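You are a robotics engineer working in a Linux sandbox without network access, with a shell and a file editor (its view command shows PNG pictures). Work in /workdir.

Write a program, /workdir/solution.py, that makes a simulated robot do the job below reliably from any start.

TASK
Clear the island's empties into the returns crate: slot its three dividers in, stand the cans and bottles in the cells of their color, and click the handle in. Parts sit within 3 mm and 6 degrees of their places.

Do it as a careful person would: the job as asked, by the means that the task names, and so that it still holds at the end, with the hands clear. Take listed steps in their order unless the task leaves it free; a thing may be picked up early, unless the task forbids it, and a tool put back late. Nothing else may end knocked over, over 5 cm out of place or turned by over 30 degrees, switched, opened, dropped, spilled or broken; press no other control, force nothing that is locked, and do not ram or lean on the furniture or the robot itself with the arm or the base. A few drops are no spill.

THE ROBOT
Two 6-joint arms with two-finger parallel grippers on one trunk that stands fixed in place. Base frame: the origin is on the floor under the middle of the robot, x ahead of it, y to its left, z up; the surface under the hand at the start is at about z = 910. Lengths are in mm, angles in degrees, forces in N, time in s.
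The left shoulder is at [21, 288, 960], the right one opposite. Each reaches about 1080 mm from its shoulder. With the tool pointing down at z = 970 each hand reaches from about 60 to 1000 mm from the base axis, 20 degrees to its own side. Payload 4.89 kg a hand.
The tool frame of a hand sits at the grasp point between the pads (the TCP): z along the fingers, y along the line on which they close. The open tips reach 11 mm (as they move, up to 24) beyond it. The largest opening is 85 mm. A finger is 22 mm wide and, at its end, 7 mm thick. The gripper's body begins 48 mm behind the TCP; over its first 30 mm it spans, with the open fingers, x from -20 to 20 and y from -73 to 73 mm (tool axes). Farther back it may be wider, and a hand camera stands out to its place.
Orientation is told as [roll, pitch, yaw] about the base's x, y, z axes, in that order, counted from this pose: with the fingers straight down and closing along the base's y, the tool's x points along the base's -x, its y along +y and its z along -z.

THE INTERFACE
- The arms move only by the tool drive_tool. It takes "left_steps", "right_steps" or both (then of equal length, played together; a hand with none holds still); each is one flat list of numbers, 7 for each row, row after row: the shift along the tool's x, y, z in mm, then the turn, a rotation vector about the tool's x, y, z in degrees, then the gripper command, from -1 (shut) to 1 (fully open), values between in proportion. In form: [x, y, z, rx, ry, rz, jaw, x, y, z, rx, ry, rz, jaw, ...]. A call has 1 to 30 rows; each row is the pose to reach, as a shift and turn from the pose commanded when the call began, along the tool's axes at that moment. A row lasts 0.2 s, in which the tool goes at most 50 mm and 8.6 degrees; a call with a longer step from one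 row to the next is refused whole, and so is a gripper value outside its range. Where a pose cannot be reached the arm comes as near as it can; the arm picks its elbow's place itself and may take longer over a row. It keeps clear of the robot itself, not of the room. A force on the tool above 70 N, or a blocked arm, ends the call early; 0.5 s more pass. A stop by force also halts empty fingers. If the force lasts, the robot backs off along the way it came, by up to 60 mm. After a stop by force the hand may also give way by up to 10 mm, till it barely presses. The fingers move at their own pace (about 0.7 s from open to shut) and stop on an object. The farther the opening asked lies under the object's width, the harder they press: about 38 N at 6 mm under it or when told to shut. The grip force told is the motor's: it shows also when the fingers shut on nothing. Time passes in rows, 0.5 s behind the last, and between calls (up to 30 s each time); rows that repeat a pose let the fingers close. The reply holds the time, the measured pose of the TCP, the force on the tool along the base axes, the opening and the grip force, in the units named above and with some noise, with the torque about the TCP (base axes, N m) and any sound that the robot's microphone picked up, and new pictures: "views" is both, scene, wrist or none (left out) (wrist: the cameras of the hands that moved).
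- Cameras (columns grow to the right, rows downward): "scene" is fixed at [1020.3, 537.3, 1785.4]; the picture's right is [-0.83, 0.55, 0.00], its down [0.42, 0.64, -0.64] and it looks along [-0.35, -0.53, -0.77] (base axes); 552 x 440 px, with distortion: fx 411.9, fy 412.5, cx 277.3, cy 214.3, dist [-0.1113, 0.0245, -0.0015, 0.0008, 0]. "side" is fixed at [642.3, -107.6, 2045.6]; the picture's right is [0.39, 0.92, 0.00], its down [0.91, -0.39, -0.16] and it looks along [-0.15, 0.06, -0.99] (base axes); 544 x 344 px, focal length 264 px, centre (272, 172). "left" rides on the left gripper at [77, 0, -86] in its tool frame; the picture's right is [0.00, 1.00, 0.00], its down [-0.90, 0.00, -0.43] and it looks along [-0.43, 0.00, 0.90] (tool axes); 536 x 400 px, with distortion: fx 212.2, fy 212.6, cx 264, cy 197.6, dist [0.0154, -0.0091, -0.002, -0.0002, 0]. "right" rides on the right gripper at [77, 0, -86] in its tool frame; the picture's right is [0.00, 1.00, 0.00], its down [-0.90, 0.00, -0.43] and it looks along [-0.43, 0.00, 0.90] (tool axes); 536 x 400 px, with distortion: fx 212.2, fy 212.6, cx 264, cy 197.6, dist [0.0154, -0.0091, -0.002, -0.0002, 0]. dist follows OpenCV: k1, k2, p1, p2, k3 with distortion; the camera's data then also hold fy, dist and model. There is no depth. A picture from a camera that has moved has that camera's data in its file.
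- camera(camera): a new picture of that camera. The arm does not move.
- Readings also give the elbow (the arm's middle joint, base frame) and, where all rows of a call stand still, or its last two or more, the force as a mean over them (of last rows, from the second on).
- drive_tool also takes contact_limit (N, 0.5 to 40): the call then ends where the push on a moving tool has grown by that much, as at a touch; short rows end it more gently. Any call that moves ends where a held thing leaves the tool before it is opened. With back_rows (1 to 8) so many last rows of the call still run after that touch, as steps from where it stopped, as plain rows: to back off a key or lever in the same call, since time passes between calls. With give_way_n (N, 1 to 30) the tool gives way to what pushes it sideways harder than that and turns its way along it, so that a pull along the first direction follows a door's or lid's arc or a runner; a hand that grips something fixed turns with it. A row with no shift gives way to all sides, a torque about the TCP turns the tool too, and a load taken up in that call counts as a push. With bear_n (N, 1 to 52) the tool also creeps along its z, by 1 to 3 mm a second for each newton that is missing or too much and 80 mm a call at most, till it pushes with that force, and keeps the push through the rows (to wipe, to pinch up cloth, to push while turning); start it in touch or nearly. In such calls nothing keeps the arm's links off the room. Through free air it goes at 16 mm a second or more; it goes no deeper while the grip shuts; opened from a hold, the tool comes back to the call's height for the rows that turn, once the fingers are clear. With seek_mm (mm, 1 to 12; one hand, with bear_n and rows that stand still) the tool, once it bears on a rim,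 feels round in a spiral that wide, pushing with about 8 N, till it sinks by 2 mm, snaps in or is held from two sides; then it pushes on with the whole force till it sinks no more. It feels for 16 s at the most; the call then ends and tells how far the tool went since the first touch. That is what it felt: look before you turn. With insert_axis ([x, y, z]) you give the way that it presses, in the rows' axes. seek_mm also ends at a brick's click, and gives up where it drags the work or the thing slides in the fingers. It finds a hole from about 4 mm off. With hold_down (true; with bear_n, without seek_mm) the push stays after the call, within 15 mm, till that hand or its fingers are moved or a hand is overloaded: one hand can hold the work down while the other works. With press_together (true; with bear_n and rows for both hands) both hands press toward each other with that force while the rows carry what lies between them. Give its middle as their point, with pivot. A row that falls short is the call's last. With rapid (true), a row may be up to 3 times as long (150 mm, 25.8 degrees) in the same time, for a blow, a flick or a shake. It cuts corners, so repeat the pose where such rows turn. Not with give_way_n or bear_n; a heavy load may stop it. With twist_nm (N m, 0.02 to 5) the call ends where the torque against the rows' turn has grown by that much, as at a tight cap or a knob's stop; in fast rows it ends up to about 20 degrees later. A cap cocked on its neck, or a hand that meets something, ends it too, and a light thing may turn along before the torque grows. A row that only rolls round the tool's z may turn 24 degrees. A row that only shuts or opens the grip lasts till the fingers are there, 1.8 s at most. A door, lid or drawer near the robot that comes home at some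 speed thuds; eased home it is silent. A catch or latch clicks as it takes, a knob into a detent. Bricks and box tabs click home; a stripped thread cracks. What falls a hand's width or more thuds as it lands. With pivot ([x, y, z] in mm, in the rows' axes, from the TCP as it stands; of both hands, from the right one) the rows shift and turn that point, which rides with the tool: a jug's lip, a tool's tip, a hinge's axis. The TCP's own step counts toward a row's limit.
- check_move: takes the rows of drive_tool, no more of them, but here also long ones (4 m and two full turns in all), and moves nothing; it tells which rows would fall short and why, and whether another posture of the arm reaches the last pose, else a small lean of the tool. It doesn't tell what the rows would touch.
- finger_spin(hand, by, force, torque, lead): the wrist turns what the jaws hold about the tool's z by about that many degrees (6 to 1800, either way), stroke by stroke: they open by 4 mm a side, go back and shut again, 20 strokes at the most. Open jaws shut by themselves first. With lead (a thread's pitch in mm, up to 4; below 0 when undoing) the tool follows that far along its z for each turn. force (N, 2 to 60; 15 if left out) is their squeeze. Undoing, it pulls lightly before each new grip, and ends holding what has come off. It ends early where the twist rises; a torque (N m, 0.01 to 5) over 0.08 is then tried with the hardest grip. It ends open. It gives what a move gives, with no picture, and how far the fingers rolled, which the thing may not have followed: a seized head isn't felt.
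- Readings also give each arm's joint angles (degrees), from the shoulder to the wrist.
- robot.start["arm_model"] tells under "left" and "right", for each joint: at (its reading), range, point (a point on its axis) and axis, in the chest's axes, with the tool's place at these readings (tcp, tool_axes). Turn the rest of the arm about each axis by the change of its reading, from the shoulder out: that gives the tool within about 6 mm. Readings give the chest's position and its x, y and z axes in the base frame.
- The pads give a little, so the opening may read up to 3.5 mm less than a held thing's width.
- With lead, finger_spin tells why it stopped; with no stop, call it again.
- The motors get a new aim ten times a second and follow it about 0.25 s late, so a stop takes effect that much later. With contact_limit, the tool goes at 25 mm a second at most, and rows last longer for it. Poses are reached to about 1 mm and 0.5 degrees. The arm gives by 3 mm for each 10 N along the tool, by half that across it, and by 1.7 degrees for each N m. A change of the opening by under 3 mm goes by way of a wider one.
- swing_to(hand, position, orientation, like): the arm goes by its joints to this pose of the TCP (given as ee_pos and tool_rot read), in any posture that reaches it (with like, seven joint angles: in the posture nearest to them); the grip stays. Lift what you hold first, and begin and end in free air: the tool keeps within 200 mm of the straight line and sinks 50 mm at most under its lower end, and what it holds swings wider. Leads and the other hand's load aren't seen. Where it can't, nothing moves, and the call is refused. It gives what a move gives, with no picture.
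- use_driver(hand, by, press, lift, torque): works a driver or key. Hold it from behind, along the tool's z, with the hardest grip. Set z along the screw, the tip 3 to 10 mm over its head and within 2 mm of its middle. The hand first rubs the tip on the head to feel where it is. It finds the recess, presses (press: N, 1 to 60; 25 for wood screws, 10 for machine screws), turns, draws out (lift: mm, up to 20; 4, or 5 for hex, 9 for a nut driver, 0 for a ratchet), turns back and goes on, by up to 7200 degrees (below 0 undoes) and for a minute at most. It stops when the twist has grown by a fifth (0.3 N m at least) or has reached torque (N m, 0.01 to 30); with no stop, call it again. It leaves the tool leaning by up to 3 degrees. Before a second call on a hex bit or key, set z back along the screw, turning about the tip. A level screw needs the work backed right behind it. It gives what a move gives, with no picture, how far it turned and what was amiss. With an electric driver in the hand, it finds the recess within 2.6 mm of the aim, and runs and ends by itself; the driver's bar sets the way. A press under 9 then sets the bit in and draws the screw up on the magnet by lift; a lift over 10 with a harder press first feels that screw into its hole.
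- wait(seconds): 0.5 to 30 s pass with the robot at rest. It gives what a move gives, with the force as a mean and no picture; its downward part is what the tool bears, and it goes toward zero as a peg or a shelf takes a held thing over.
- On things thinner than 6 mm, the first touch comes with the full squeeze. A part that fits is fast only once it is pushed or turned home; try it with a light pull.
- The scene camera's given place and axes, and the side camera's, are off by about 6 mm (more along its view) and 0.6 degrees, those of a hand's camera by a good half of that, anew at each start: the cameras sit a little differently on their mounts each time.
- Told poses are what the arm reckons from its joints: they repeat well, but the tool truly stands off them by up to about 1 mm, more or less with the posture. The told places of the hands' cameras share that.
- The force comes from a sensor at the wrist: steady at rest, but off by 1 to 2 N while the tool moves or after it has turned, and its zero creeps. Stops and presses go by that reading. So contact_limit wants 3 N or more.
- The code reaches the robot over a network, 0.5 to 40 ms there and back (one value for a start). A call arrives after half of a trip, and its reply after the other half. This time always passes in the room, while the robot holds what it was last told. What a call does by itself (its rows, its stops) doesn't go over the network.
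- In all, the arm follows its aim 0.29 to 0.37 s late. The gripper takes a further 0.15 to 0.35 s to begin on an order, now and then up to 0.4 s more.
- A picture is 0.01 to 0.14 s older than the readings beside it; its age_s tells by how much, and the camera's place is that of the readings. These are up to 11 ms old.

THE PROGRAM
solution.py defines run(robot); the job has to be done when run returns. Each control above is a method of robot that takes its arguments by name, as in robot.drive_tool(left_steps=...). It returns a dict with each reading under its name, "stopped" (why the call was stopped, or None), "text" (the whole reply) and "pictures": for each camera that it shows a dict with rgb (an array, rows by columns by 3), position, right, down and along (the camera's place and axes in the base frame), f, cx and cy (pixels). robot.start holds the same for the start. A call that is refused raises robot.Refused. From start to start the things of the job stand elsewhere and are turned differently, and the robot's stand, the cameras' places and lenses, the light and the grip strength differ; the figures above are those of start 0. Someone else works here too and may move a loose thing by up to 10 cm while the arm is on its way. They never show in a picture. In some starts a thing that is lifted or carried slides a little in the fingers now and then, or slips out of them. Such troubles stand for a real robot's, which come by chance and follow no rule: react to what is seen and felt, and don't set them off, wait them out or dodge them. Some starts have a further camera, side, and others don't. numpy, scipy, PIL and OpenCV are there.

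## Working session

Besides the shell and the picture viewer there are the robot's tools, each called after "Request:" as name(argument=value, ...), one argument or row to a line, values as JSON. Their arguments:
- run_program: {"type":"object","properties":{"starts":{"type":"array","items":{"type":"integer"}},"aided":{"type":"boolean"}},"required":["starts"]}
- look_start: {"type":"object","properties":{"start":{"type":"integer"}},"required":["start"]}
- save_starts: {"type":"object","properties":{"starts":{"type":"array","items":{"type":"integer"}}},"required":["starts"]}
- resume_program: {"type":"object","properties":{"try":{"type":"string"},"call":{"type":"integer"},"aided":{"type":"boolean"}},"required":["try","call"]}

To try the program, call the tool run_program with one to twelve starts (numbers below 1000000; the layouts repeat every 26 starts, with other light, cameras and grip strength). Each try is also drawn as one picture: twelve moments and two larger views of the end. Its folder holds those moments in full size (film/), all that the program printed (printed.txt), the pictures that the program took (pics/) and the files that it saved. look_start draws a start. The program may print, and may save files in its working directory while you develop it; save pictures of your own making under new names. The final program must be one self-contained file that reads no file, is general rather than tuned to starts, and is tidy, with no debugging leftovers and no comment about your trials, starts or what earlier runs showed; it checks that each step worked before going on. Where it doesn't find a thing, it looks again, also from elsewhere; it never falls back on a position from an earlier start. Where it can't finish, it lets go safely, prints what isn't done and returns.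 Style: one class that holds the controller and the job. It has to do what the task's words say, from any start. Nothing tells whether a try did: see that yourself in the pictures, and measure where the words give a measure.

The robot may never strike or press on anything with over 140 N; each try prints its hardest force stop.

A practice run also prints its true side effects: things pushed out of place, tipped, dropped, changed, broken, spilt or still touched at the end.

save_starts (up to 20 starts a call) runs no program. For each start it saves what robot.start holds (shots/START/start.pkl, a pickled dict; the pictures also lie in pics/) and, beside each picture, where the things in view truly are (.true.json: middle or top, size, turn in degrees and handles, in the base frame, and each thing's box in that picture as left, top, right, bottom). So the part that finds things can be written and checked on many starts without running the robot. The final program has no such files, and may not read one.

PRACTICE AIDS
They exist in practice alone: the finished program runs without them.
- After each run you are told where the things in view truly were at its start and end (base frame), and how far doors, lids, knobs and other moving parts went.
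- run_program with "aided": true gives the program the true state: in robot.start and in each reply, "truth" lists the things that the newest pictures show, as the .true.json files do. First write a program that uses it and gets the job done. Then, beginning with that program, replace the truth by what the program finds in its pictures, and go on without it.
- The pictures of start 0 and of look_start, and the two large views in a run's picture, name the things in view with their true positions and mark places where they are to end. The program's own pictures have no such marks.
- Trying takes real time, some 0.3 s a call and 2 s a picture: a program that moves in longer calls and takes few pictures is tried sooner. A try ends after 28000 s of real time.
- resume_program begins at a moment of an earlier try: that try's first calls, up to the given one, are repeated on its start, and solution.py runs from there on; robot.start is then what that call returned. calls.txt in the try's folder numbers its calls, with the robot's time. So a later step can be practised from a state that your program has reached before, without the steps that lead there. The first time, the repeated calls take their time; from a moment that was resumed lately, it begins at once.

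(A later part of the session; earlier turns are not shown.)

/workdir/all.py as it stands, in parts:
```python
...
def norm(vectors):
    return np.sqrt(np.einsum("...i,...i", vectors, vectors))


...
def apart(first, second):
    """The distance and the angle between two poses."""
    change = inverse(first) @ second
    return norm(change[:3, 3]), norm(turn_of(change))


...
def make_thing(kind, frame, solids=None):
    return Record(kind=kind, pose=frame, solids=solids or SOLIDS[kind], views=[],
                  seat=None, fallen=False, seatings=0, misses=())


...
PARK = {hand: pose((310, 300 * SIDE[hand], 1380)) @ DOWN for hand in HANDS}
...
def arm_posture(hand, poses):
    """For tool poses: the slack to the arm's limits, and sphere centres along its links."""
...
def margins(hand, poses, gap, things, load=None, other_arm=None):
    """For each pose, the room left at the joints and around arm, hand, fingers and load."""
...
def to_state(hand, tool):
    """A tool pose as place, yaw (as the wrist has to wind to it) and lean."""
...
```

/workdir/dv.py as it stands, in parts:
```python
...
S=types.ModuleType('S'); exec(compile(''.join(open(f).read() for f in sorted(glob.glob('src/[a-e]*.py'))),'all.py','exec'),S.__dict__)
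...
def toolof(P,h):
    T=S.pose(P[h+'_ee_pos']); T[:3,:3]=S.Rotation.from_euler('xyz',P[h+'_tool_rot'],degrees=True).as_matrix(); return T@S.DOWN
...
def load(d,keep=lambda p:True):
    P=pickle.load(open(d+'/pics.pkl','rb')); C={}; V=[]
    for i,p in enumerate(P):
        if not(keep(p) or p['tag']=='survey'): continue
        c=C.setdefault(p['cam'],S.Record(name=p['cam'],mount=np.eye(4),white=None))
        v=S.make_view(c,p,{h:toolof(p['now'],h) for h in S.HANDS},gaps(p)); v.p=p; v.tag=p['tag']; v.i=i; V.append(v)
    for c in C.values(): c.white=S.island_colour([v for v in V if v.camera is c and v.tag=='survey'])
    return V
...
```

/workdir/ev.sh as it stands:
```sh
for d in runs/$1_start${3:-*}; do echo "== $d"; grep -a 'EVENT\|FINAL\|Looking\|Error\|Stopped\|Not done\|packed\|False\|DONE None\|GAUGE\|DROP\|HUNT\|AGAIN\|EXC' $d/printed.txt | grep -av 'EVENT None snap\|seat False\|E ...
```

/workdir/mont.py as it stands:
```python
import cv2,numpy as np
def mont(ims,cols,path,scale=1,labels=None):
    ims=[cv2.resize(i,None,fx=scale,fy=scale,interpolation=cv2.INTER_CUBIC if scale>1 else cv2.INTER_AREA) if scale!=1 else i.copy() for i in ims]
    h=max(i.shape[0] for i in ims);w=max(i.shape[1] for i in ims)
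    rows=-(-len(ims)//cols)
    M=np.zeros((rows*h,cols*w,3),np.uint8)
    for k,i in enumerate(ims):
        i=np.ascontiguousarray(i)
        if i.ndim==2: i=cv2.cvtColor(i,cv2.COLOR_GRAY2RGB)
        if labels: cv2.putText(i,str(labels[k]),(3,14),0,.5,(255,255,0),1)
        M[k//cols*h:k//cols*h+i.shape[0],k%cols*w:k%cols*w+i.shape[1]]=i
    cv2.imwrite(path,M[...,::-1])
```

Request:
run_program(
  starts=[295,289,309,308,296,305,300,306],
  aided=true,
)

```text
start 295: the program ran to its end; ended at 1183 s after 386 calls; force stops 0; side effects: none; picture: runs/024_start295/film.png
truly, at the start (base frame, mm): returns crate middle [797.0, 28.0, 1018.0], turned 69.0 degrees; long divider middle [645.0, -305.0, 949.0], turned 115.0 degrees; short divider middle [708.0, -276.0, 949.0], turned 115.0 degrees; short divider middle [676.0, -290.0, 949.0], turned 115.0 degrees; soda can middle [954.0, 233.0, 971.0], turned -16.0 degrees; soda can middle [846.0, 420.0, 971.0], turned 157.0 degrees; soda can middle [463.0, -158.0, 971.0], turned 79.0 degrees; soda can middle [675.0, 237.0, 971.0], turned -82.0 degrees; empty water bottle middle [427.0, 17.0, 1010.0], turned -25.0 degrees; empty water bottle middle [586.0, -75.0, 1010.0], turned -131.0 degrees; handle bar middle [894.0, -345.0, 919.0], turned 112.0 degrees; bottle cap middle [427.0, 17.0, 1108.0], turned -25.0 degrees; bottle cap middle [586.0, -75.0, 1108.0], turned -131.0 degrees; chip bag middle [555.0, 225.0, 945.0]; apple middle [561.0, 41.0, 944.0], turned 120.0 degrees; slotted block middle [687.0, -286.0, 922.0], turned 115.0 degrees
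truly, at the end (base frame, mm): returns crate middle [796.0, 35.0, 1018.0], turned 70.0 degrees; long divider middle [797.0, 35.0, 950.0], turned 70.0 degrees; short divider middle [810.0, 72.0, 950.0], turned -21.0 degrees; short divider middle [783.0, -2.0, 950.0], turned 160.0 degrees; soda can middle [807.0, -53.0, 980.0], turned -81.0 degrees; soda can middle [733.0, -25.0, 980.0], turned -2.0 degrees; soda can middle [833.0, 22.0, 980.0], turned 133.0 degrees; soda can middle [760.0, 49.0, 980.0], turned 123.0 degrees; empty water bottle middle [861.0, 96.0, 1019.0], turned 104.0 degrees; empty water bottle middle [788.0, 122.0, 1019.0], turned 29.0 degrees; handle bar middle [796.0, 35.0, 1116.0], turned -110.0 degrees
truly, parts that move: cutlery drawer slides from 0 (shut) to 400 (open) mm: 0 at the start, 0 to 0 on the way, 0 at the end; tongs arm turns from 0 (shut) to 8 (open) degrees: -0 at the start, -0 to -0 on the way, -0 at the end

start 289: the program ran to its end; ended at 779 s after 287 calls; force stops 0; side effects: none; picture: runs/024_start289/film.png
truly, at the start (base frame, mm): returns crate middle [740.0, 170.0, 1018.0], turned 90.0 degrees; long divider middle [694.0, -140.0, 949.0], turned 69.0 degrees; short divider middle [759.0, -166.0, 949.0], turned 69.0 degrees; short divider middle [726.0, -153.0, 949.0], turned 69.0 degrees; soda can middle [819.0, 493.0, 971.0], turned 136.0 degrees; soda can middle [947.0, 100.0, 971.0], turned -166.0 degrees; soda can middle [406.0, 94.0, 971.0], turned 57.0 degrees; soda can middle [933.0, 254.0, 971.0], turned 16.0 degrees; empty water bottle middle [539.0, 40.0, 1010.0], turned 118.0 degrees; empty water bottle middle [522.0, -154.0, 1010.0], turned -37.0 degrees; handle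 bar middle [789.0, -177.0, 927.0], turned 69.0 degrees; chip bag middle [555.0, 375.0, 945.0]; bottle cap middle [539.0, 40.0, 1108.0], turned 118.0 degrees; apple middle [561.0, 191.0, 944.0], turned 120.0 degrees
truly, at the end (base frame, mm): returns crate middle [734.0, 174.0, 1018.0], turned 90.0 degrees; long divider middle [734.0, 175.0, 950.0], turned -90.0 degrees; short divider middle [734.0, 135.0, 950.0], turned 0.0 degrees; short divider middle [734.0, 214.0, 950.0], turned 180.0 degrees; soda can middle [774.0, 95.0, 980.0], turned 61.0 degrees; soda can middle [694.0, 96.0, 980.0], turned -146.0 degrees; soda can middle [774.0, 174.0, 980.0], turned -169.0 degrees; soda can middle [693.0, 174.0, 980.0], turned 61.0 degrees; empty water bottle middle [774.0, 253.0, 1019.0], turned -122.0 degrees; empty water bottle middle [696.0, 254.0, 1019.0], turned -173.0 degrees; handle bar middle [734.0, 174.0, 1116.0], turned 90.0 degrees
truly, parts that move: tongs arm turns from 0 (shut) to 8 (open) degrees: -0 at the start, -0 to -0 on the way, -0 at the end

start 309: the program ran to its end; ended at 775 s after 274 calls; force stops 0; side effects: none; picture: runs/024_start309/film.png
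truly, at the start (base frame, mm): returns crate middle [680.0, 171.0, 1018.0], turned 93.0 degrees; long divider middle [693.0, -154.0, 949.0], turned 88.0 degrees; short divider middle [763.0, -156.0, 949.0], turned 88.0 degrees; short divider middle [728.0, -155.0, 949.0], turned 88.0 degrees; soda can middle [941.0, -99.0, 971.0], turned -13.0 degrees; soda can middle [764.0, 393.0, 971.0], turned -47.0 degrees; soda can middle [380.0, -17.0, 971.0], turned 116.0 degrees; soda can middle [838.0, 139.0, 971.0], turned -23.0 degrees; empty water bottle middle [559.0, -78.0, 1010.0], turned 90.0 degrees; empty water bottle middle [554.0, -274.0, 1010.0], turned -148.0 degrees; handle bar middle [373.0, -105.0, 919.0], turned 177.0 degrees; bottle cap middle [554.0, -274.0, 1108.0], turned -148.0 degrees; bottle cap middle [559.0, -78.0, 1108.0], turned 90.0 degrees; apple middle [511.0, 141.0, 944.0], turned 120.0 degrees; chip bag middle [505.0, 325.0, 945.0]; slotted block middle [740.0, -155.0, 922.0], turned 88.0 degrees
truly, at the end (base frame, mm): returns crate middle [677.0, 176.0, 1018.0], turned 93.0 degrees; long divider middle [677.0, 176.0, 950.0], turned -87.0 degrees; short divider middle [679.0, 137.0, 950.0], turned 3.0 degrees; short divider middle [675.0, 215.0, 950.0], turned 3.0 degrees; soda can middle [721.0, 99.0, 980.0], turned 156.0 degrees; soda can middle [641.0, 95.0, 980.0], turned 61.0 degrees; soda can middle [715.0, 177.0, 980.0], turned -106.0 degrees; soda can middle [638.0, 174.0, 980.0], turned 55.0 degrees; empty water bottle middle [713.0, 255.0, 1019.0], turned -146.0 degrees; empty water bottle middle [632.0, 252.0, 1019.0], turned 5.0 degrees; handle bar middle [677.0, 176.0, 1116.0], turned -87.0 degrees; bottle cap middle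 [632.0, 252.0, 1117.0], turned 5.0 degrees

start 308: the program ran to its end; ended at 932 s after 352 calls; force stops 0; side effects: none; picture: runs/024_start308/film.png
truly, at the start (base frame, mm): returns crate middle [783.0, 51.0, 1018.0], turned 6.0 degrees; long divider middle [789.0, -245.0, 949.0], turned 84.0 degrees; short divider middle [858.0, -253.0, 949.0], turned 84.0 degrees; short divider middle [824.0, -249.0, 949.0], turned 84.0 degrees; soda can middle [992.0, -156.0, 971.0], turned 21.0 degrees; soda can middle [723.0, 262.0, 971.0], turned -122.0 degrees; soda can middle [681.0, -298.0, 971.0], turned -157.0 degrees; soda can middle [701.0, 431.0, 971.0], turned 51.0 degrees; empty water bottle middle [379.0, -188.0, 1010.0], turned 134.0 degrees; empty water bottle middle [622.0, -176.0, 1010.0], turned -42.0 degrees; handle bar middle [890.0, -256.0, 927.0], turned 84.0 degrees; bottle cap middle [379.0, -188.0, 1108.0], turned 134.0 degrees; bottle cap middle [622.0, -176.0, 1108.0], turned -42.0 degrees; apple middle [561.0, 41.0, 944.0], turned 120.0 degrees; chip bag middle [555.0, 225.0, 945.0]
truly, at the end (base frame, mm): returns crate middle [785.0, 46.0, 1018.0], turned 7.0 degrees; long divider middle [785.0, 47.0, 950.0], turned -173.0 degrees; short divider middle [746.0, 43.0, 950.0], turned 96.0 degrees; short divider middle [823.0, 51.0, 950.0], turned 97.0 degrees; soda can middle [701.0, 78.0, 980.0], turned 45.0 degrees; soda can middle [709.0, -2.0, 980.0], turned 124.0 degrees; soda can middle [779.0, 86.0, 980.0], turned -148.0 degrees; soda can middle [790.0, 7.0, 980.0], turned 178.0 degrees; empty water bottle middle [859.0, 95.0, 1019.0], turned -133.0 degrees; empty water bottle middle [866.0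, 16.0, 1019.0], turned 101.0 degrees; handle bar middle [785.0, 46.0, 1116.0], turned 7.0 degrees
truly, parts that move: cutlery drawer slides from 0 (shut) to 400 (open) mm: 0 at the start, 0 to 0 on the way, 0 at the end; tongs arm turns from 0 (shut) to 8 (open) degrees: -0 at the start, -0 to -0 on the way, -0 at the end

start 296: the program ran to its end; ended at 700 s after 280 calls; force stops 0; side effects: none; picture: runs/024_start296/film.png
truly, at the start (base frame, mm): returns crate middle [769.0, 212.0, 1018.0], turned 170.0 degrees; long divider middle [596.0, -100.0, 949.0], turned 76.0 degrees; short divider middle [665.0, -116.0, 949.0], turned 76.0 degrees; short divider middle [630.0, -108.0, 949.0], turned 76.0 degrees; soda can middle [920.0, -72.0, 971.0], turned -67.0 degrees; soda can middle [770.0, 399.0, 971.0], turned -140.0 degrees; soda can middle [448.0, -127.0, 971.0], turned -126.0 degrees; soda can middle [468.0, 549.0, 971.0], turned -4.0 degrees; empty water bottle middle [303.0, 131.0, 1010.0], turned -95.0 degrees; empty water bottle middle [562.0, 118.0, 1010.0], turned -179.0 degrees; handle bar middle [696.0, -124.0, 927.0], turned 76.0 degrees; bottle cap middle [562.0, 118.0, 1108.0], turned -179.0 degrees; chip bag middle [455.0, 375.0, 945.0]; apple middle [461.0, 191.0, 944.0], turned 120.0 degrees; slotted block middle [642.0, -111.0, 922.0], turned 76.0 degrees; bottle cap middle [303.0, 131.0, 1108.0], turned -95.0 degrees
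truly, at the end (base frame, mm): returns crate middle [768.0, 215.0, 1018.0], turned 171.0 degrees; long divider middle [768.0, 215.0, 950.0], turned 170.0 degrees; short divider middle [807.0, 208.0, 950.0], turned 81.0 degrees; short divider middle [729.0, 221.0, 950.0], turned 81.0 degrees; soda can middle [851.0, 242.0, 980.0], turned 89.0 degrees; soda can middle [840.0, 165.0, 980.0], turned 60.0 degrees; soda can middle [775.0, 255.0, 980.0], turned 89.0 degrees; soda can middle [761.0, 177.0, 980.0], turned -28.0 degrees; empty water bottle middle [695.0, 267.0, 1019.0], turned 121.0 degrees; empty water bottle middle [684.0, 190.0, 1019.0], turned 141.0 degrees; handle bar middle [768.0, 215.0, 1116.0], turned 171.0 degrees
truly, parts that move: tongs arm turns from 0 (shut) to 8 (open) degrees: -0 at the start, -0 to -0 on the way, -0 at the end

start 305: the program ran to its end; ended at 1054 s after 360 calls; force stops 0; side effects: none; picture: runs/024_start305/film.png
truly, at the start (base frame, mm): returns crate middle [1061.0, 258.0, 1018.0], turned 137.0 degrees; long divider middle [782.0, -90.0, 949.0], turned 73.0 degrees; short divider middle [849.0, -110.0, 949.0], turned 73.0 degrees; short divider middle [816.0, -100.0, 949.0], turned 73.0 degrees; soda can middle [759.0, 404.0, 971.0], turned 83.0 degrees; soda can middle [733.0, 282.0, 971.0], turned -73.0 degrees; soda can middle [592.0, 79.0, 971.0], turned 58.0 degrees; soda can middle [851.0, 513.0, 971.0], turned 128.0 degrees; empty water bottle middle [743.0, 88.0, 1010.0], turned 149.0 degrees; empty water bottle middle [399.0, 127.0, 1010.0], turned -8.0 degrees; handle bar middle [880.0, -119.0, 927.0], turned 73.0 degrees; bottle cap middle [399.0, 127.0, 1108.0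], turned -8.0 degrees; apple middle [611.0, 241.0, 944.0], turned 120.0 degrees; bottle cap middle [743.0, 88.0, 1108.0], turned 149.0 degrees; chip bag middle [605.0, 425.0, 945.0]
truly, at the end (base frame, mm): returns crate middle [846.0, 218.0, 1018.0], turned 117.0 degrees; long divider middle [846.0, 218.0, 950.0], turned 117.0 degrees; short divider middle [864.0, 183.0, 950.0], turned 27.0 degrees; short divider middle [828.0, 253.0, 950.0], turned 27.0 degrees; soda can middle [848.0, 130.0, 980.0], turned 155.0 degrees; soda can middle [918.0, 165.0, 980.0], turned -61.0 degrees; soda can middle [881.0, 236.0, 980.0], turned -96.0 degrees; soda can middle [811.0, 200.0, 980.0], turned -25.0 degrees; empty water bottle middle [846.0, 307.0, 1019.0], turned -154.0 degrees; empty water bottle middle [776.0, 271.0, 1019.0], turned -116.0 degrees; handle bar middle [846.0, 218.0, 1116.0], turned -63.0 degrees
truly, parts that move: tongs arm turns from 0 (shut) to 8 (open) degrees: -0 at the start, -0 to -0 on the way, -0 at the end; cutlery drawer slides from 0 (shut) to 400 (open) mm: 0 at the start, 0 to 0 on the way, 0 at the end

start 300: the program ran to its end; ended at 933 s after 356 calls; force stops 0; side effects: none; picture: runs/024_start300/film.png
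truly, at the start (base frame, mm): returns crate middle [748.0, 180.0, 1018.0], turned 90.0 degrees; long divider middle [691.0, -117.0, 949.0], turned 92.0 degrees; short divider middle [761.0, -114.0, 949.0], turned 92.0 degrees; short divider middle [726.0, -116.0, 949.0], turned 92.0 degrees; soda can middle [996.0, 106.0, 971.0], turned -32.0 degrees; soda can middle [750.0, 378.0, 971.0], turned 101.0 degrees; soda can middle [386.0, 61.0, 971.0], turned -115.0 degrees; soda can middle [789.0, 485.0, 971.0], turned -180.0 degrees; empty water bottle middle [585.0, -41.0, 1010.0], turned 51.0 degrees; empty water bottle middle [925.0, 230.0, 1010.0], turned -156.0 degrees; handle bar middle [793.0, -113.0, 927.0], turned 92.0 degrees; bottle cap middle [585.0, -41.0, 1108.0], turned 51.0 degrees; apple middle [561.0, 191.0, 944.0], turned 120.0 degrees; chip bag middle [555.0, 375.0, 945.0]; slotted block middle [737.0, -115.0, 922.0], turned 92.0 degrees
truly, at the end (base frame, mm): returns crate middle [746.0, 186.0, 1018.0], turned 90.0 degrees; long divider middle [746.0, 186.0, 950.0], turned -90.0 degrees; short divider middle [747.0, 147.0, 950.0], turned 0.0 degrees; short divider middle [746.0, 225.0, 950.0], turned 180.0 degrees; soda can middle [706.0, 108.0, 980.0], turned -77.0 degrees; soda can middle [787.0, 106.0, 980.0], turned 116.0 degrees; soda can middle [705.0, 185.0, 980.0], turned -114.0 degrees; soda can middle [785.0, 187.0, 980.0], turned -135.0 degrees; empty water bottle middle [785.0, 263.0, 1019.0], turned 126.0 degrees; empty water bottle middle [707.0, 265.0, 1019.0], turned -81.0 degrees; handle bar middle [746.0, 186.0, 1116.0], turned 90.0 degrees
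truly, parts that move: tongs arm turns from 0 (shut) to 8 (open) degrees: -0 at the start, -0 to -0 on the way, -0 at the end

start 306: the program ran to its end; ended at 786 s after 275 calls; force stops 0; side effects: none; picture: runs/024_start306/film.png
truly, at the start (base frame, mm): returns crate middle [727.0, 100.0, 1018.0], turned 95.0 degrees; long divider middle [732.0, -208.0, 949.0], turned 87.0 degrees; short divider middle [802.0, -212.0, 949.0], turned 87.0 degrees; short divider middle [767.0, -210.0, 949.0], turned 87.0 degrees; soda can middle [982.0, -160.0, 971.0], turned 128.0 degrees; soda can middle [972.0, 385.0, 971.0], turned -60.0 degrees; soda can middle [568.0, -36.0, 971.0], turned 179.0 degrees; soda can middle [851.0, 328.0, 971.0], turned 127.0 degrees; empty water bottle middle [436.0, 207.0, 1010.0], turned -90.0 degrees; empty water bottle middle [639.0, -128.0, 1010.0], turned 118.0 degrees; handle bar middle [834.0, -213.0, 927.0], turned 87.0 degrees; bottle cap middle [436.0, 207.0, 1108.0], turned -90.0 degrees; bottle cap middle [639.0, -128.0, 1108.0], turned 118.0 degrees; apple middle [561.0, 142.0, 944.0], turned 120.0 degrees; chip bag middle [555.0, 325.0, 945.0]
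truly, at the end (base frame, mm): returns crate middle [719.0, 102.0, 1018.0], turned 95.0 degrees; long divider middle [719.0, 102.0, 950.0], turned 95.0 degrees; short divider middle [723.0, 63.0, 950.0], turned 5.0 degrees; short divider middle [716.0, 142.0, 950.0], turned 4.0 degrees; soda can middle [688.0, 21.0, 980.0], turned 53.0 degrees; soda can middle [767.0, 28.0, 980.0], turned -175.0 degrees; soda can middle [681.0, 99.0, 980.0], turned -161.0 degrees; soda can middle [759.0, 105.0, 980.0], turned -2.0 degrees; empty water bottle middle [673.0, 179.0, 1019.0], turned 140.0 degrees; empty water bottle middle [753.0, 184.0, 1019.0], turned 139.0 degrees; handle bar middle [719.0, 102.0, 1116.0], turned 95.0 degrees
truly, parts that move: cutlery drawer slides from 0 (shut) to 400 (open) mm: 0 at the start, 0 to 0 on the way, 0 at the end; tongs arm turns from 0 (shut) to 8 (open) degrees: -0 at the start, -0 to -0 on the way, -0 at the end
```

```bash
cd /workdir && sh ev.sh 024 14; grep -a AUDIT runs/024*/printed.txt | cut -c9-190
```

```text
== runs/024_start289
Looking again: the left hand didn't arrive: stopped in row 8 (left hand): the held thing left the tool; the commanded pose is now the measured one.
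t757    r hover EVENT touch None   err [-0.1 -2.3  3. ] at [ 734.5  162.1 1152.1] F [1.2, -0.2, -1.2] gap 12.0 35.0
t758    r hover EVENT touch snap   err [ 0.4 -1.7  9.9] at [ 734.9  161.2 1146. ] F [1.7, -2.0, -0.5] gap 12.0 34.8
Stopped: the right hand didn't arrive: it fell short.
The crate is packed.
FINAL 10 lon1.0 sho0.6 sho0.6 can1.1 can0.7 can0.6 can1.5 bot0.3 bot1.2 han0.0
== runs/024_start295
Looking again: the right hand didn't arrive: stopped in row 13 (right hand): the held thing left the tool; the commanded pose is now the measured one.
t273 HUNT short 3 ('short off [ 0.3 -0.1 -0.8] 0.5 tilt 54/53', array([ 675.7, -284. ,  944.6]), ['0.74 #30', '0.65 #31', '0.73 #32'])
t273 AGAIN ('crate', 'short')
t368 HUNT short 3 ('short off [ 0.3 -0.1 -0.6] 0.6 tilt 54/54', array([ 675.5, -284.1,  944.4]), ['0.74 #41', '0.75 #42', '0.77 #43'])
t484    GAUGE [ 0.8 -4.   0.3] [-4.7 -0.1 -2.1] short off [-0.8  2.7 -0.7] 0.5 tilt 110/105 !!!! #55
t938    l hover EVENT touch None   err [-0.2 -0.1 59.9] at [ 857.7   97.3 1183.8] F [0.9, 0.7, 1.2] gap 29.5 34.3
t942    l hover EVENT touch None   err [-0.3  0.4 59.4] at [ 857.6   97.8 1183.3] F [1.0, -0.2, 2.8] gap 29.5 34.5
t945    l hover EVENT touch None   err [-0.5 -0.1 59.3] at [ 857.4   97.3 1183.2] F [0.7, 0.3, 1.5] gap 29.5 34.2
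t962    GAUGE [ 8.8 -0.1 -3. ] [-0.  -2.3 -0. ] bottle off [-1.1 -0.2  0.2] 0.0 tilt 37/37 #82
t1161    r hover EVENT touch snap   err [-0.2 -0.8  6.6] at [ 792.9   24.8 1142.9] F [0.5, 1.5, 0.8] gap 11.9 34.4
The crate is packed.
FINAL 10 lon1.0 sho0.4 sho0.6 can1.2 can1.4 can0.6 can1.1 bot0.8 bot2.0 han0.0
== runs/024_start296
t648    crate False 0.17 #59 moved 0.0 crate off [0.1 1.8 0. ] 0.4 tilt 0/0 handle off [ 0.2 -0.5  0. ] -0.4 tilt 6/6
t670    crate False 0.17 #65 moved 0.0 crate off [0.2 1.9 0. ] 0.4 tilt 0/0 handle off [ 0.2 -0.8 -0.5] 0.3 tilt 5/6
The crate is packed.
FINAL 10 lon0.0 sho0.8 sho0.2 can1.3 can1.5 can1.2 can1.3 bot1.3 bot1.5 han0.0
== runs/024_start300
t103 AGAIN
t532    l hover EVENT touch None   err [ 0.6 -0.3  3.1] at [ 454.6   59.7 1118. ] F [0.1, -0.1, 0.8] gap 30.1 44.0
t553    l near EVENT None None LEANT  err [-0.1 -0.3  2. ] at [ 979.   136.7 1045.4] F [7.3, -2.4, 1.8] gap 77.2 0.0
t554    l near EVENT None None LEANT  err [-0.1 -0.3  2. ] at [ 979.   136.7 1045.4] F [7.4, -2.4, 1.7] gap 77.2 0.1
t555    l near EVENT None None LEANT  err [ 0.2  0.2 -2.2] at [ 979.   137.8 1041.2] F [7.4, -2.3, 2.5] gap 77.2 0.0
Looking again: the fingers missed the red can.
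The crate is packed.
FINAL 10 lon0.0 sho1.1 sho0.5 can1.2 can1.7 can1.8 can1.1 bot2.1 bot0.6 han0.0
== runs/024_start305
t142 AGAIN
t404    l hover EVENT touch None   err [-0.4 -0.3 42.7] at [ 857.1  204.2 1018.4] F [0.7, 0.3, -0.6] gap 4.9 34.0
The crate is packed.
FINAL 10 lon0.0 sho0.2 sho0.2 can1.4 can1.1 can0.2 can0.2 bot1.0 bot1.2 han0.0
== runs/024_start306
t251    r hover EVENT touch None   err [-1.   0.5 26.9] at [ 677.   138.6 1002.3] F [0.2, -0.2, -3.3] gap 4.9 38.3
t255    r hover EVENT touch None   err [-1.2  0.5 14.1] at [676.8 138.6 989.5] F [0.5, 0.1, 1.7] gap 4.9 38.2
t258    r hover EVENT touch None   err [-0.4 -1.  14.5] at [677.6 137.1 989.9] F [-1.7, -1.3, 0.9] gap 4.9 37.8
t279    GAUGE [  0.5  -0.1 -14.9] [-0.  -0.4  0. ] short off [ 0.4 -0.2  0.6] -0.2 tilt 22/22 #25
The crate is packed.
FINAL 10 lon0.0 sho0.7 sho0.8 can1.9 can2.2 can1.4 can0.8 bot1.8 bot1.5 han0.0
== runs/024_start308
t684    DONE None mis 7.9 bottle off [ 0.7 -0.5  0. ] 0.0 tilt 0/0
t792    DONE None mis 3.2 bottle off [ 0.1 -0.2  0. ] 0.0 tilt 0/0
The crate is packed.
FINAL 10 lon1.0 sho1.5 sho1.4 can2.0 can2.0 can1.7 can0.6 bot0.8 bot2.0 han0.0
== runs/024_start309
The crate is packed.
FINAL 10 lon0.0 sho0.4 sho0.4 can0.6 can0.6 can1.8 can0.4 bot2.0 bot1.8 han0.0
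_start289/printed.txt:t717 AUDIT red0 0.9(e0.3) red1 0.8(e0.3) gre1 1.2(e0.3) gre0 1.0(e0.5) bot0 0.2(e0.2) bot1 1.3(e0.4)
_start295/printed.txt:t1061 AUDIT red0 1.3(e0.5) red1 0.9(e0.5) gre1 0.5(e0.7) gre0 1.0(e1.1) botNone 2.8(e1.0) bot1 1.5(e1.1)
_start295/printed.txt:t1111 AUDIT red0 1.9(e0.8) red1 1.1(e0.3) gre1 0.6(e0.6) gre0 0.4(e0.2) bot0 1.5(e0.3) bot1 1.4(e1.1)
_start296/printed.txt:t620 AUDIT red1 2.0(e0.9) red0 0.8(e0.9) gre0 1.8(e0.1) gre1 1.6(e0.5) bot1 1.4(e0.7) bot0 1.8(e0.6)
_start300/printed.txt:t817 AUDIT red1 1.1(e0.4) red0 1.0(e0.7) gre0 1.1(e0.2) greNone 2.6(e1.4) bot0 1.3(e0.8) bot1 0.9(e1.0)
_start300/printed.txt:t870 AUDIT red1 0.9(e0.4) red0 1.4(e1.1) gre0 1.0(e0.0) gre1 1.4(e1.6) bot0 1.7(e1.1) bot1 1.0(e1.1)
_start305/printed.txt:t945 AUDIT red0 0.8(e1.6) red1 0.9(e1.1) gre0 1.5(e2.3) gre1 0.5(e0.7) bot0 1.4(e2.0) bot1 1.3(e1.0)
_start306/printed.txt:t712 AUDIT red1 1.2(e1.2) red0 1.2(e0.4) gre1 1.1(e1.3) gre0 0.6(e0.1) bot0 1.1(e0.4) bot1 1.5(e0.7)
_start308/printed.txt:t852 AUDIT red0 1.9(e0.3) red1 0.9(e0.8) gre1 1.1(e0.7) gre0 1.0(e0.6) bot0 1.5(e0.6) bot1 0.9(e0.3)
_start309/printed.txt:t718 AUDIT red1 0.7(e1.5) red0 0.2(e0.9) gre1 1.4(e0.3) gre0 0.9(e0.6) bot1 1.2(e0.7) bot0 1.7(e0.1)
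```

```bash
cd /workdir && grep -av '^$' runs/024_start289/printed.txt | tail -12 | cut -c1-170; tail -5 runs/024_start289/calls.txt | cut -c1-400; echo; grep -av '^$' runs/024_start300/printed.txt | awk '/^t49|^t5[0-9][0-9] |^t6[0-4][0-9] /' | cut -c1-170; grep -a -i 'lean' runs/024_start300/calls.txt | cut -c1-600 | head -3; ls runs/024_start300
```

```text
t738    near True 0.75 #66 moved 0.4 handle off [-0.  -1.3  0. ] 0.4 tilt 0/0
t744    grip 12.0 34.5 True
t751    crate True 0.54 #67 moved 1.2 crate off [-0.8 -0.4  0. ] 0.4 tilt 0/0 handle off [  1.1  -0.  -10. ] -0.6 tilt 5/6 !!!!
t757    r hover EVENT touch None   err [-0.1 -2.3  3. ] at [ 734.5  162.1 1152.1] F [1.2, -0.2, -1.2] gap 12.0 35.0
t758    r hover EVENT touch snap   err [ 0.4 -1.7  9.9] at [ 734.9  161.2 1146. ] F [1.7, -2.0, -0.5] gap 12.0 34.8
t764    click True [-0.8, -0.5, -3.5]
t773    crate True 0.63 #68 moved 1.8 crate off [-0.9 -0.8  0. ] 0.3 tilt 0/0 
t773    DONE 0 mis 0.0 handle off [-0.9 -0.8  0. ] 0.3 tilt 0/0
Stopped: the right hand didn't arrive: it fell short.
The crate is packed.
FINAL 10 lon1.0 sho0.6 sho0.6 can1.1 can0.7 can0.6 can1.5 bot0.3 bot1.2 han0.0
END t 779.3 cpu 151 
283 772.0 s drive_tool
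284 772.7 s drive_tool
285 777.7 s drive_tool
286 779.3 s drive_tool
287 779.3 s camera

t493    inspect True 0.75 #49 moved 1.4 bottle off [-0.8 -0.6  0. ] 0.0 tilt 0/0
t493 TAKE bottle left tilt -30 x 4 cant 0 cost 2 seat None cpu 88
t512    near True 0.78 #50 moved 0.5 bottle off [-0.4 -0.8  0. ] 0.0 tilt 0/0
t518    grip 30.1 43.7 True
t532    l hover EVENT touch None   err [ 0.6 -0.3  3.1] at [ 454.6   59.7 1118. ] F [0.1, -0.1, 0.8] gap 30.1 44.0
t545    inspect True 0.76 #51 moved 3.3 red off [-0.8 -0.4  0. ] 0.0 tilt 0/0
t545 TAKE red left tilt -45 x 0 cant 0 cost 35 seat None cpu 97
t553    l near EVENT None None LEANT  err [-0.1 -0.3  2. ] at [ 979.   136.7 1045.4] F [7.3, -2.4, 1.8] gap 77.2 0.0
t554    l near EVENT None None LEANT  err [-0.1 -0.3  2. ] at [ 979.   136.7 1045.4] F [7.4, -2.4, 1.7] gap 77.2 0.1
t554    near True 0.80 #52 moved 0.7 red off [-0.5 -1.   0. ] 0.0 tilt 0/0
t555    l near EVENT None None LEANT  err [ 0.2  0.2 -2.2] at [ 979.   137.8 1041.2] F [7.4, -2.3, 2.5] gap 77.2 0.0
t560 AGAIN ()
t587    crate True 0.65 #57 moved 0.6 crate off [-1.1 -0.3  0. ] -0.0 tilt 0/0 
t587 stock isl(269,-397) cra(744,184) blo(735,-115) lon(744,184) sho(744,223) sho(744,144) red(999,105) red(784,105) gre(784,184) gre(705,184) bot(585,-39) han(792,-113) 
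t601    inspect True 0.75 #61 moved 3.0 red off [-0.8 -0.5  0. ] 0.0 tilt 0/0
t601 TAKE red left tilt -45 x 0 cant 0 cost 39 seat None cpu 110
t610    near True 0.81 #62 moved 0.4 red off [-0.6 -0.9  0. ] 0.0 tilt 0/0
t619    grip 63.9 6.4 True
t637    inspect True 0.78 #63 moved 1.2 red off [-0.6 -1.1  0. ] 0.0 tilt 0/0
t637 TAKE red left tilt 30 x 0 cant 0 cost 29 seat 1 cpu 112
t647    near True 0.69 #64 moved 0.2 red off [-0.6 -0.8  0. ] 0.0 tilt 0/0
calls.txt
film
film.png
pics
pics.pkl
printed.txt
solution.py
```

```bash
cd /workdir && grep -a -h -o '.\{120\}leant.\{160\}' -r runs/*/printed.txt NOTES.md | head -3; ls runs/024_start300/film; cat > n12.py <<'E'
from dv import *
np.set_printoptions(suppress=True,precision=1,linewidth=200)
P=pickle.load(open('runs/024_start300/pics.pkl','rb'))
for i in (51,52,61,62):
    p=P[i]; n=p['now']; T=toolof(n,'left'); print(i,T[:3,3],T[:3,2],n['left_joint angles'],n['left_ft_force'],n['left_ft_torque'],S.arm_posture('left',T[None])[0])
    W=[S.make_thing(k,q) for k,q,s in p['world'] if k!='clutter']; print(S.margins('left',[T],77,W))
P=pickle.load(open('runs/024_start289/pics.pkl','rb'))
p=P[-1]; n=p['now']; T=toolof(n,'right'); print(T[:3,3],T[:3,2],n['right_joint angles'],S.arm_posture('right',T[None])[0],S.to_state('right',T),S.to_state('right',S.PARK['right']))
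E
python3 n12.py
```

```text
 l  err [  45.2 -127.6  -44.1] [-0.2  0.  -0.5] F [0.5, 0.1, 0.6] [-0.02, 0.09, 0.01] gap 85.3 0.0 {'the left upper arm leant on something, up to 50 N': '', 'stopped in row 6 (left hand)': 'the arm was blocked (upper arm on something outside); the commanded pose is now the measured on
7 l  err [  44.6 -127.2  -43.8] [-0.2  0.  -0.4] F [0.1, -0.2, 0.4] [0.03, 0.02, 0.0] gap 85.3 0.2 {'the left upper arm leant on something, up to 83 N': '', 'stopped in row 2 (left hand)': 'the arm was blocked (upper arm on something outside); the commanded pose is now the measured on
 l  err [  44.8 -128.8  -44.5] [-0.2  0.1 -0.4] F [0.5, 0.8, 0.0] [-0.13, 0.07, 0.01] gap 85.3 0.1 {'the left upper arm leant on something, up to 77 N': '', 'stopped in row 2 (left hand)': 'the arm was blocked (upper arm on something outside); the commanded pose is now the measured on
00_0s.png
01_31s.png
02_68s.png
03_124s.png
04_184s.png
05_237s.png
06_336s.png
07_419s.png
08_566s.png
09_792s.png
10_882s.png
11_933s.png
51 [ 932.5  193.4 1098.7] [ 0.4 -0.3 -0.9] [2.3, 43.4, 0.0, 47.5, 118.2, 76.3, 95.5] [7.1, -2.6, 0.1] [0.25, 0.83, -0.05] [[ 64.2 226.3 174.9]]
[[ 64.2 226.3 174.9 337.7  60.   60.   60. ]]
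52 [ 979.   136.7 1045.4] [ 0.4 -0.6 -0.7] [0.0, 55.9, 0.0, 38.2, 121.2, 52.1, 129.4] [7.4, -2.4, 1.7] [0.31, 0.71, -0.48] [[ 40.  124.5 102.3]]
[[ 40.  124.5 102.3 338.2   3.6  56.4  19.3]]
61 [ 932.2  193.4 1097. ] [ 0.4 -0.2 -0.9] [2.4, 43.8, 0.0, 46.6, 116.9, 76.7, 95.2] [0.2, -0.8, -1.5] [0.05, -0.02, 0.04] [[ 61.5 227.3 176.2]]
[[ 61.5 227.3 176.2 337.7  60.   60.   60. ]]
62 [ 979.1  138.1 1041.1] [ 0.3 -0.6 -0.7] [0.0, 56.4, 0.0, 37.3, 119.8, 52.4, 129.2] [-0.3, 0.2, 0.2] [0.0, -0.03, 0.03] [[ 37.7 125.6 103. ]]
[[ 37.7 125.6 103.  338.2   5.5  54.   17.6]]
[ 688.7   92.3 1257.6] [ 0.4  0.2 -0.9] [29.7, 30.0, 0.0, 46.5, 105.9, 90.0, 89.3] [[ 61.1 244.9 158.7]] [ 688.7   92.3 1257.6  -59.7   29.4   -0.4] [ 310. -300. 1380.    0.    0.    0.]
```

View /workdir/runs/024_start289/film.png

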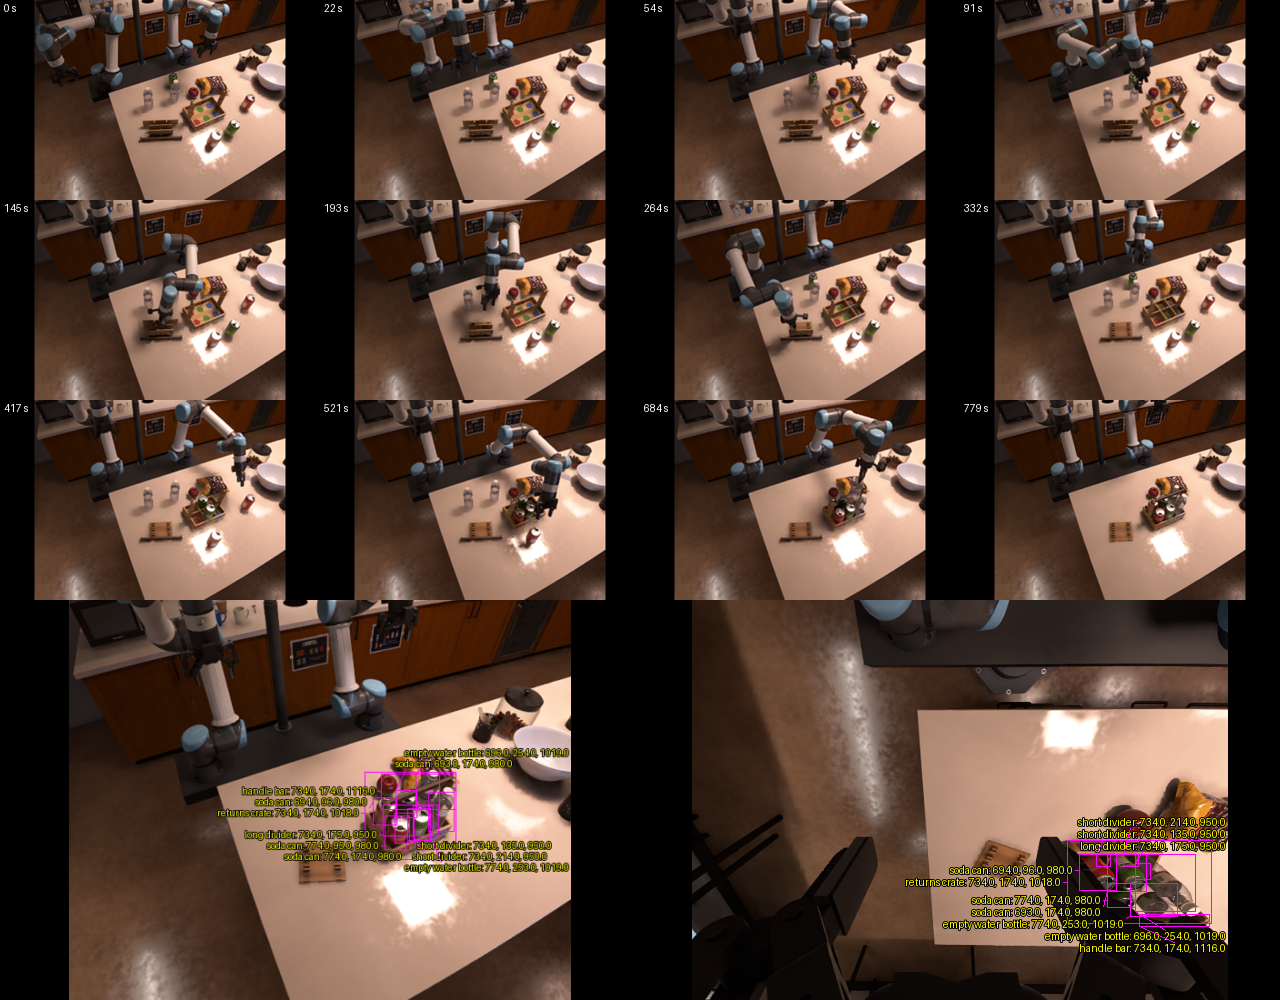

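```bash
cd /workdir && cat > n12.py <<'E'
from dv import *
np.set_printoptions(suppress=True,precision=1,linewidth=200)
for d in sorted(glob.glob('runs/02[0-4]_start*')):
    try: P=pickle.load(open(d+'/pics.pkl','rb'))
    except Exception: continue
    for i,p in enumerate(P):
        n=p['now']
        for h in S.HANDS:
            if S.norm(np.array(n[h+'_ft_force']))>4: print(d[5:],i,p['tag'],p['cam'],round(n['t']),h,toolof(n,h)[:3,3],n[h+'_ft_force'],n[h+'_ft_torque'],n[h+'_joint angles'][4:])
P=pickle.load(open('runs/024_start300/pics.pkl','rb'))
print([ (k,v) for k,v in P[51]['now'].items() if 'right' not in k])
ims=[(255*(P[i]['rgb']/255)**.6).astype('u1') for i in (51,61,52,62)]
cv2.imwrite('v/a.png',np.vstack([np.hstack(ims[:2]),np.hstack(ims[2:])])[:,:,::-1])
E
python3 n12.py | cut -c1-700 | tail -30
```

```text
024_start306 57 audit left 712 left [ 568.5   -5.4 1138.1] [1.2, -7.0, 2.5] [0.62, 0.22, 0.6] [118.8, 132.5, 36.0]
024_start306 58 inspect right 724 left [ 310.1  299.1 1381. ] [2.9, -4.6, 3.7] [0.73, 0.35, -0.07] [47.7, 89.9, -3.3]
024_start306 59 near right 733 left [ 310.1  299.1 1381. ] [2.6, -4.6, 3.3] [0.73, 0.32, -0.07] [47.7, 89.9, -3.3]
024_start306 60 hover right 746 left [ 310.1  299.1 1381. ] [2.9, -4.7, 3.2] [0.75, 0.36, -0.08] [47.7, 89.9, -3.3]
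024_start306 61 done right 780 left [ 310.   299.2 1381. ] [3.1, -5.2, 3.3] [0.81, 0.39, -0.08] [47.7, 89.9, -3.3]
024_start306 61 done right 780 right [ 599.9  127.  1234.8] [-3.8, 3.0, 0.5] [-0.33, -0.23, 0.09] [103.2, 109.6, -112.6]
024_start308 11 cal left 57 left [ 744.4  114.9 1206. ] [2.5, 2.0, -2.6] [-0.44, 0.36, -0.04] [73.4, 75.2, -140.6]
024_start308 35 done right 357 left [ 309.2  299.6 1379.1] [2.8, 1.8, -2.7] [-0.31, 0.42, 0.04] [47.9, 89.8, -3.2]
024_start308 36 inspect left 381 left [ 683.5  262.  1136.1] [2.3, 2.3, -3.4] [-0.34, 0.07, -0.09] [132.8, 91.4, 2.5]
024_start308 37 near left 396 left [ 712.1  270.9 1056.1] [3.2, 2.5, -3.8] [-0.5, 0.36, -0.07] [114.5, 78.6, -46.6]
024_start308 42 inspect right 492 left [ 310.4  299.8 1381.2] [-1.9, -1.5, 3.3] [0.25, -0.3, -0.05] [47.6, 90.3, -2.9]
024_start308 45 near right 534 left [ 310.4  299.8 1381.2] [-2.3, -2.0, 2.8] [0.32, -0.36, -0.06] [47.6, 90.3, -2.9]
024_start308 60 near left 746 left [ 468.6 -218.7 1158.2] [-2.4, -2.4, 4.4] [0.6, -0.54, -0.09] [75.7, 60.2, 81.2]
024_start308 63 done left 792 left [ 773.6  155.5 1151.7] [3.6, 5.1, -5.9] [-1.14, 0.12, -0.47] [127.1, 51.4, -112.7]
024_start308 64 inspect left 796 left [ 792.9  122.8 1172.5] [3.5, 5.5, -6.0] [-1.15, 0.27, -0.31] [106.0, 65.6, -111.4]
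024_start308 68 audit right 841 left [ 309.   299.  1377.4] [1.3, 3.3, -2.7] [-0.53, 0.23, 0.06] [48.5, 90.0, -2.8]
024_start308 69 audit left 852 left [ 766.3  166.  1176.9] [2.9, 4.3, -5.3] [-1.0, 0.41, -0.1] [81.5, 59.9, -119.9]
024_start308 70 inspect right 864 left [ 308.5  298.8 1377.2] [1.7, 3.4, -2.4] [-0.55, 0.29, 0.04] [48.4, 90.1, -3.0]
024_start308 71 near right 872 left [ 308.5  298.8 1377.2] [1.6, 3.3, -3.0] [-0.52, 0.25, 0.05] [48.4, 90.1, -3.0]
024_start308 72 hover right 889 left [ 308.4  298.8 1377.2] [2.0, 3.1, -2.3] [-0.47, 0.33, 0.03] [48.4, 90.1, -3.0]
024_start308 73 done right 926 left [ 308.6  298.9 1377.2] [1.8, 3.0, -2.5] [-0.47, 0.28, 0.06] [48.4, 90.1, -3.0]
024_start309 14 cal right 88 right [ 645.7   93.8 1201.6] [-2.3, 3.1, -1.8] [-0.27, -0.2, -0.13] [78.2, 76.7, -152.1]
024_start309 18 hover right 153 right [ 680.5  171.4 1035.6] [3.5, -3.6, 1.8] [0.28, 0.32, 0.12] [96.1, 84.0, 144.1]
024_start309 22 hover right 223 right [ 630.6  213.7 1054.2] [-3.9, 4.4, -2.0] [-0.43, -0.37, -0.21] [107.0, 102.6, -142.3]
024_start309 34 hover left 386 left [ 636.9  174.9 1096.6] [0.2, 5.1, -4.6] [-0.85, 0.07, -0.07] [112.9, 98.0, -148.7]
024_start309 37 near left 426 left [ 775.8  386.5 1056.9] [1.2, -5.2, 4.0] [0.83, -0.18, -0.25] [74.1, 98.9, 145.5]
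024_start309 38 hover left 454 left [ 643.8   95.9 1098.3] [-1.3, 3.7, -4.2] [-0.8, 0.03, 0.19] [94.0, 74.9, -89.7]
024_start309 52 hover left 687 left [ 632.5  248.3 1205.2] [-0.2, 4.8, -4.3] [-0.49, 0.03, -0.08] [93.1, 119.6, -103.1]
024_start309 55 audit left 712 left [ 668.4  128.2 1199.7] [0.5, -3.7, 2.0] [0.56, -0.03, 0.04] [80.6, 104.7, 48.8]
[('stopped', None), ('t', 545.4), ('left_ee_pos', [932.5, 193.4, 1098.7]), ('left_tool_rot', [-26.8, 14.7, 86.4]), ('left_ft_force', [7.1, -2.6, 0.1]), ('left_mean force', [7.07, -2.97, 0.36]), ('left_ft_torque', [0.25, 0.83, -0.05]), ('left_finger_gap', 85.2), ('left_finger_force', 0.0), ('left_joint angles', [2.3, 43.4, 0.0, 47.5, 118.2, 76.3, 95.5]), ('left_elbow', [352.1, 401.0, 1269.0]), ("left joints allow a turn about the tool's z of", [270.0, -80.0]), ('chest position', [-0.0, 0.1, 959.9]), ('chest axes', [[1.0, 0.0, 0.0], [0.0, 1.0, 0.0], [0.0, 0.0, 1.0]])]
```

View /workdir/v/a.png

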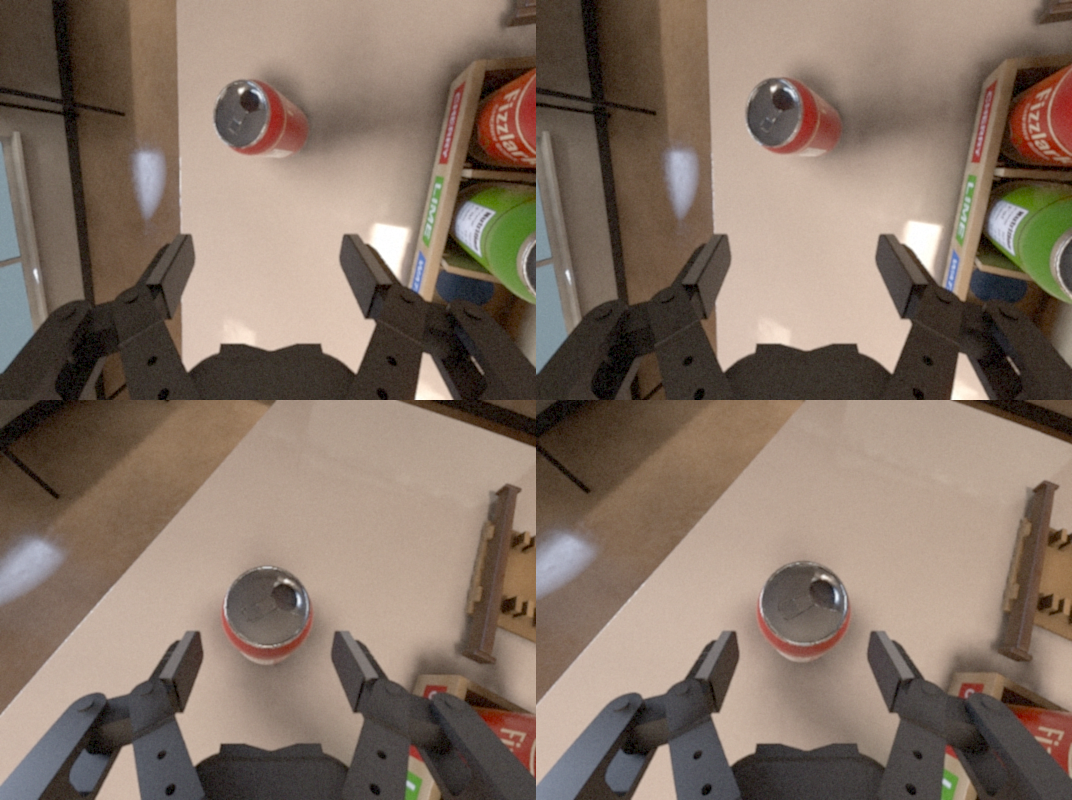

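```bash
cd /workdir; python3 n12.py | cut -d' ' -f1 | uniq -c | tr '\n' ';' | cut -c1-900; cat > n13.py <<'E'
from dv import *
np.set_printoptions(suppress=True,precision=1,linewidth=200)
for d in sorted(glob.glob('runs/024_start*')):
    P=pickle.load(open(d+'/pics.pkl','rb'))
    for h in S.HANDS:
        e=[sum(S.apart(toolof(p['now'],h),S.PARK[h])) for p in P]; e=[x for x in e if x<15]
        print(d[-3:],h,np.percentile(e,(50,90,100)),end='; ')
    print()
E
python3 n13.py
```

```text
      9 020_start120;    103 020_start121;    149 020_start122;     49 020_start124;     14 020_start125;     59 020_start127;     50 020_start128;     17 020_start129;     61 023_start260;     34 023_start267;     38 023_start268;    123 023_start274;     48 023_start275;     22 023_start276;     26 024_start289;     22 024_start295;      5 024_start296;     42 024_start300;     11 024_start305;     21 024_start306;     15 024_start308;      8 024_start309;      1 [('stopped',;
289 left [0.7 3.7 3.8]; 289 right [0.9 1.2 1.2]; 
295 left [0.7 1.2 3. ]; 295 right [2.8 3.1 3.2]; 
296 left [1.1 1.8 2.3]; 296 right [0.7 0.7 1.3]; 
300 left [0.7 4.4 4.5]; 300 right [1.5 1.6 1.8]; 
305 left [0.7 1.2 2.6]; 305 right [1.7 1.7 3.2]; 
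306 left [0.9 2.  2.1]; 306 right [1.6 3.3 3.5]; 
308 left [1.5 3.1 3.8]; 308 right [2.2 3.  3.1]; 
309 left [0.6 0.9 0.9]; 309 right [1.4 2.7 2.7]; 
```

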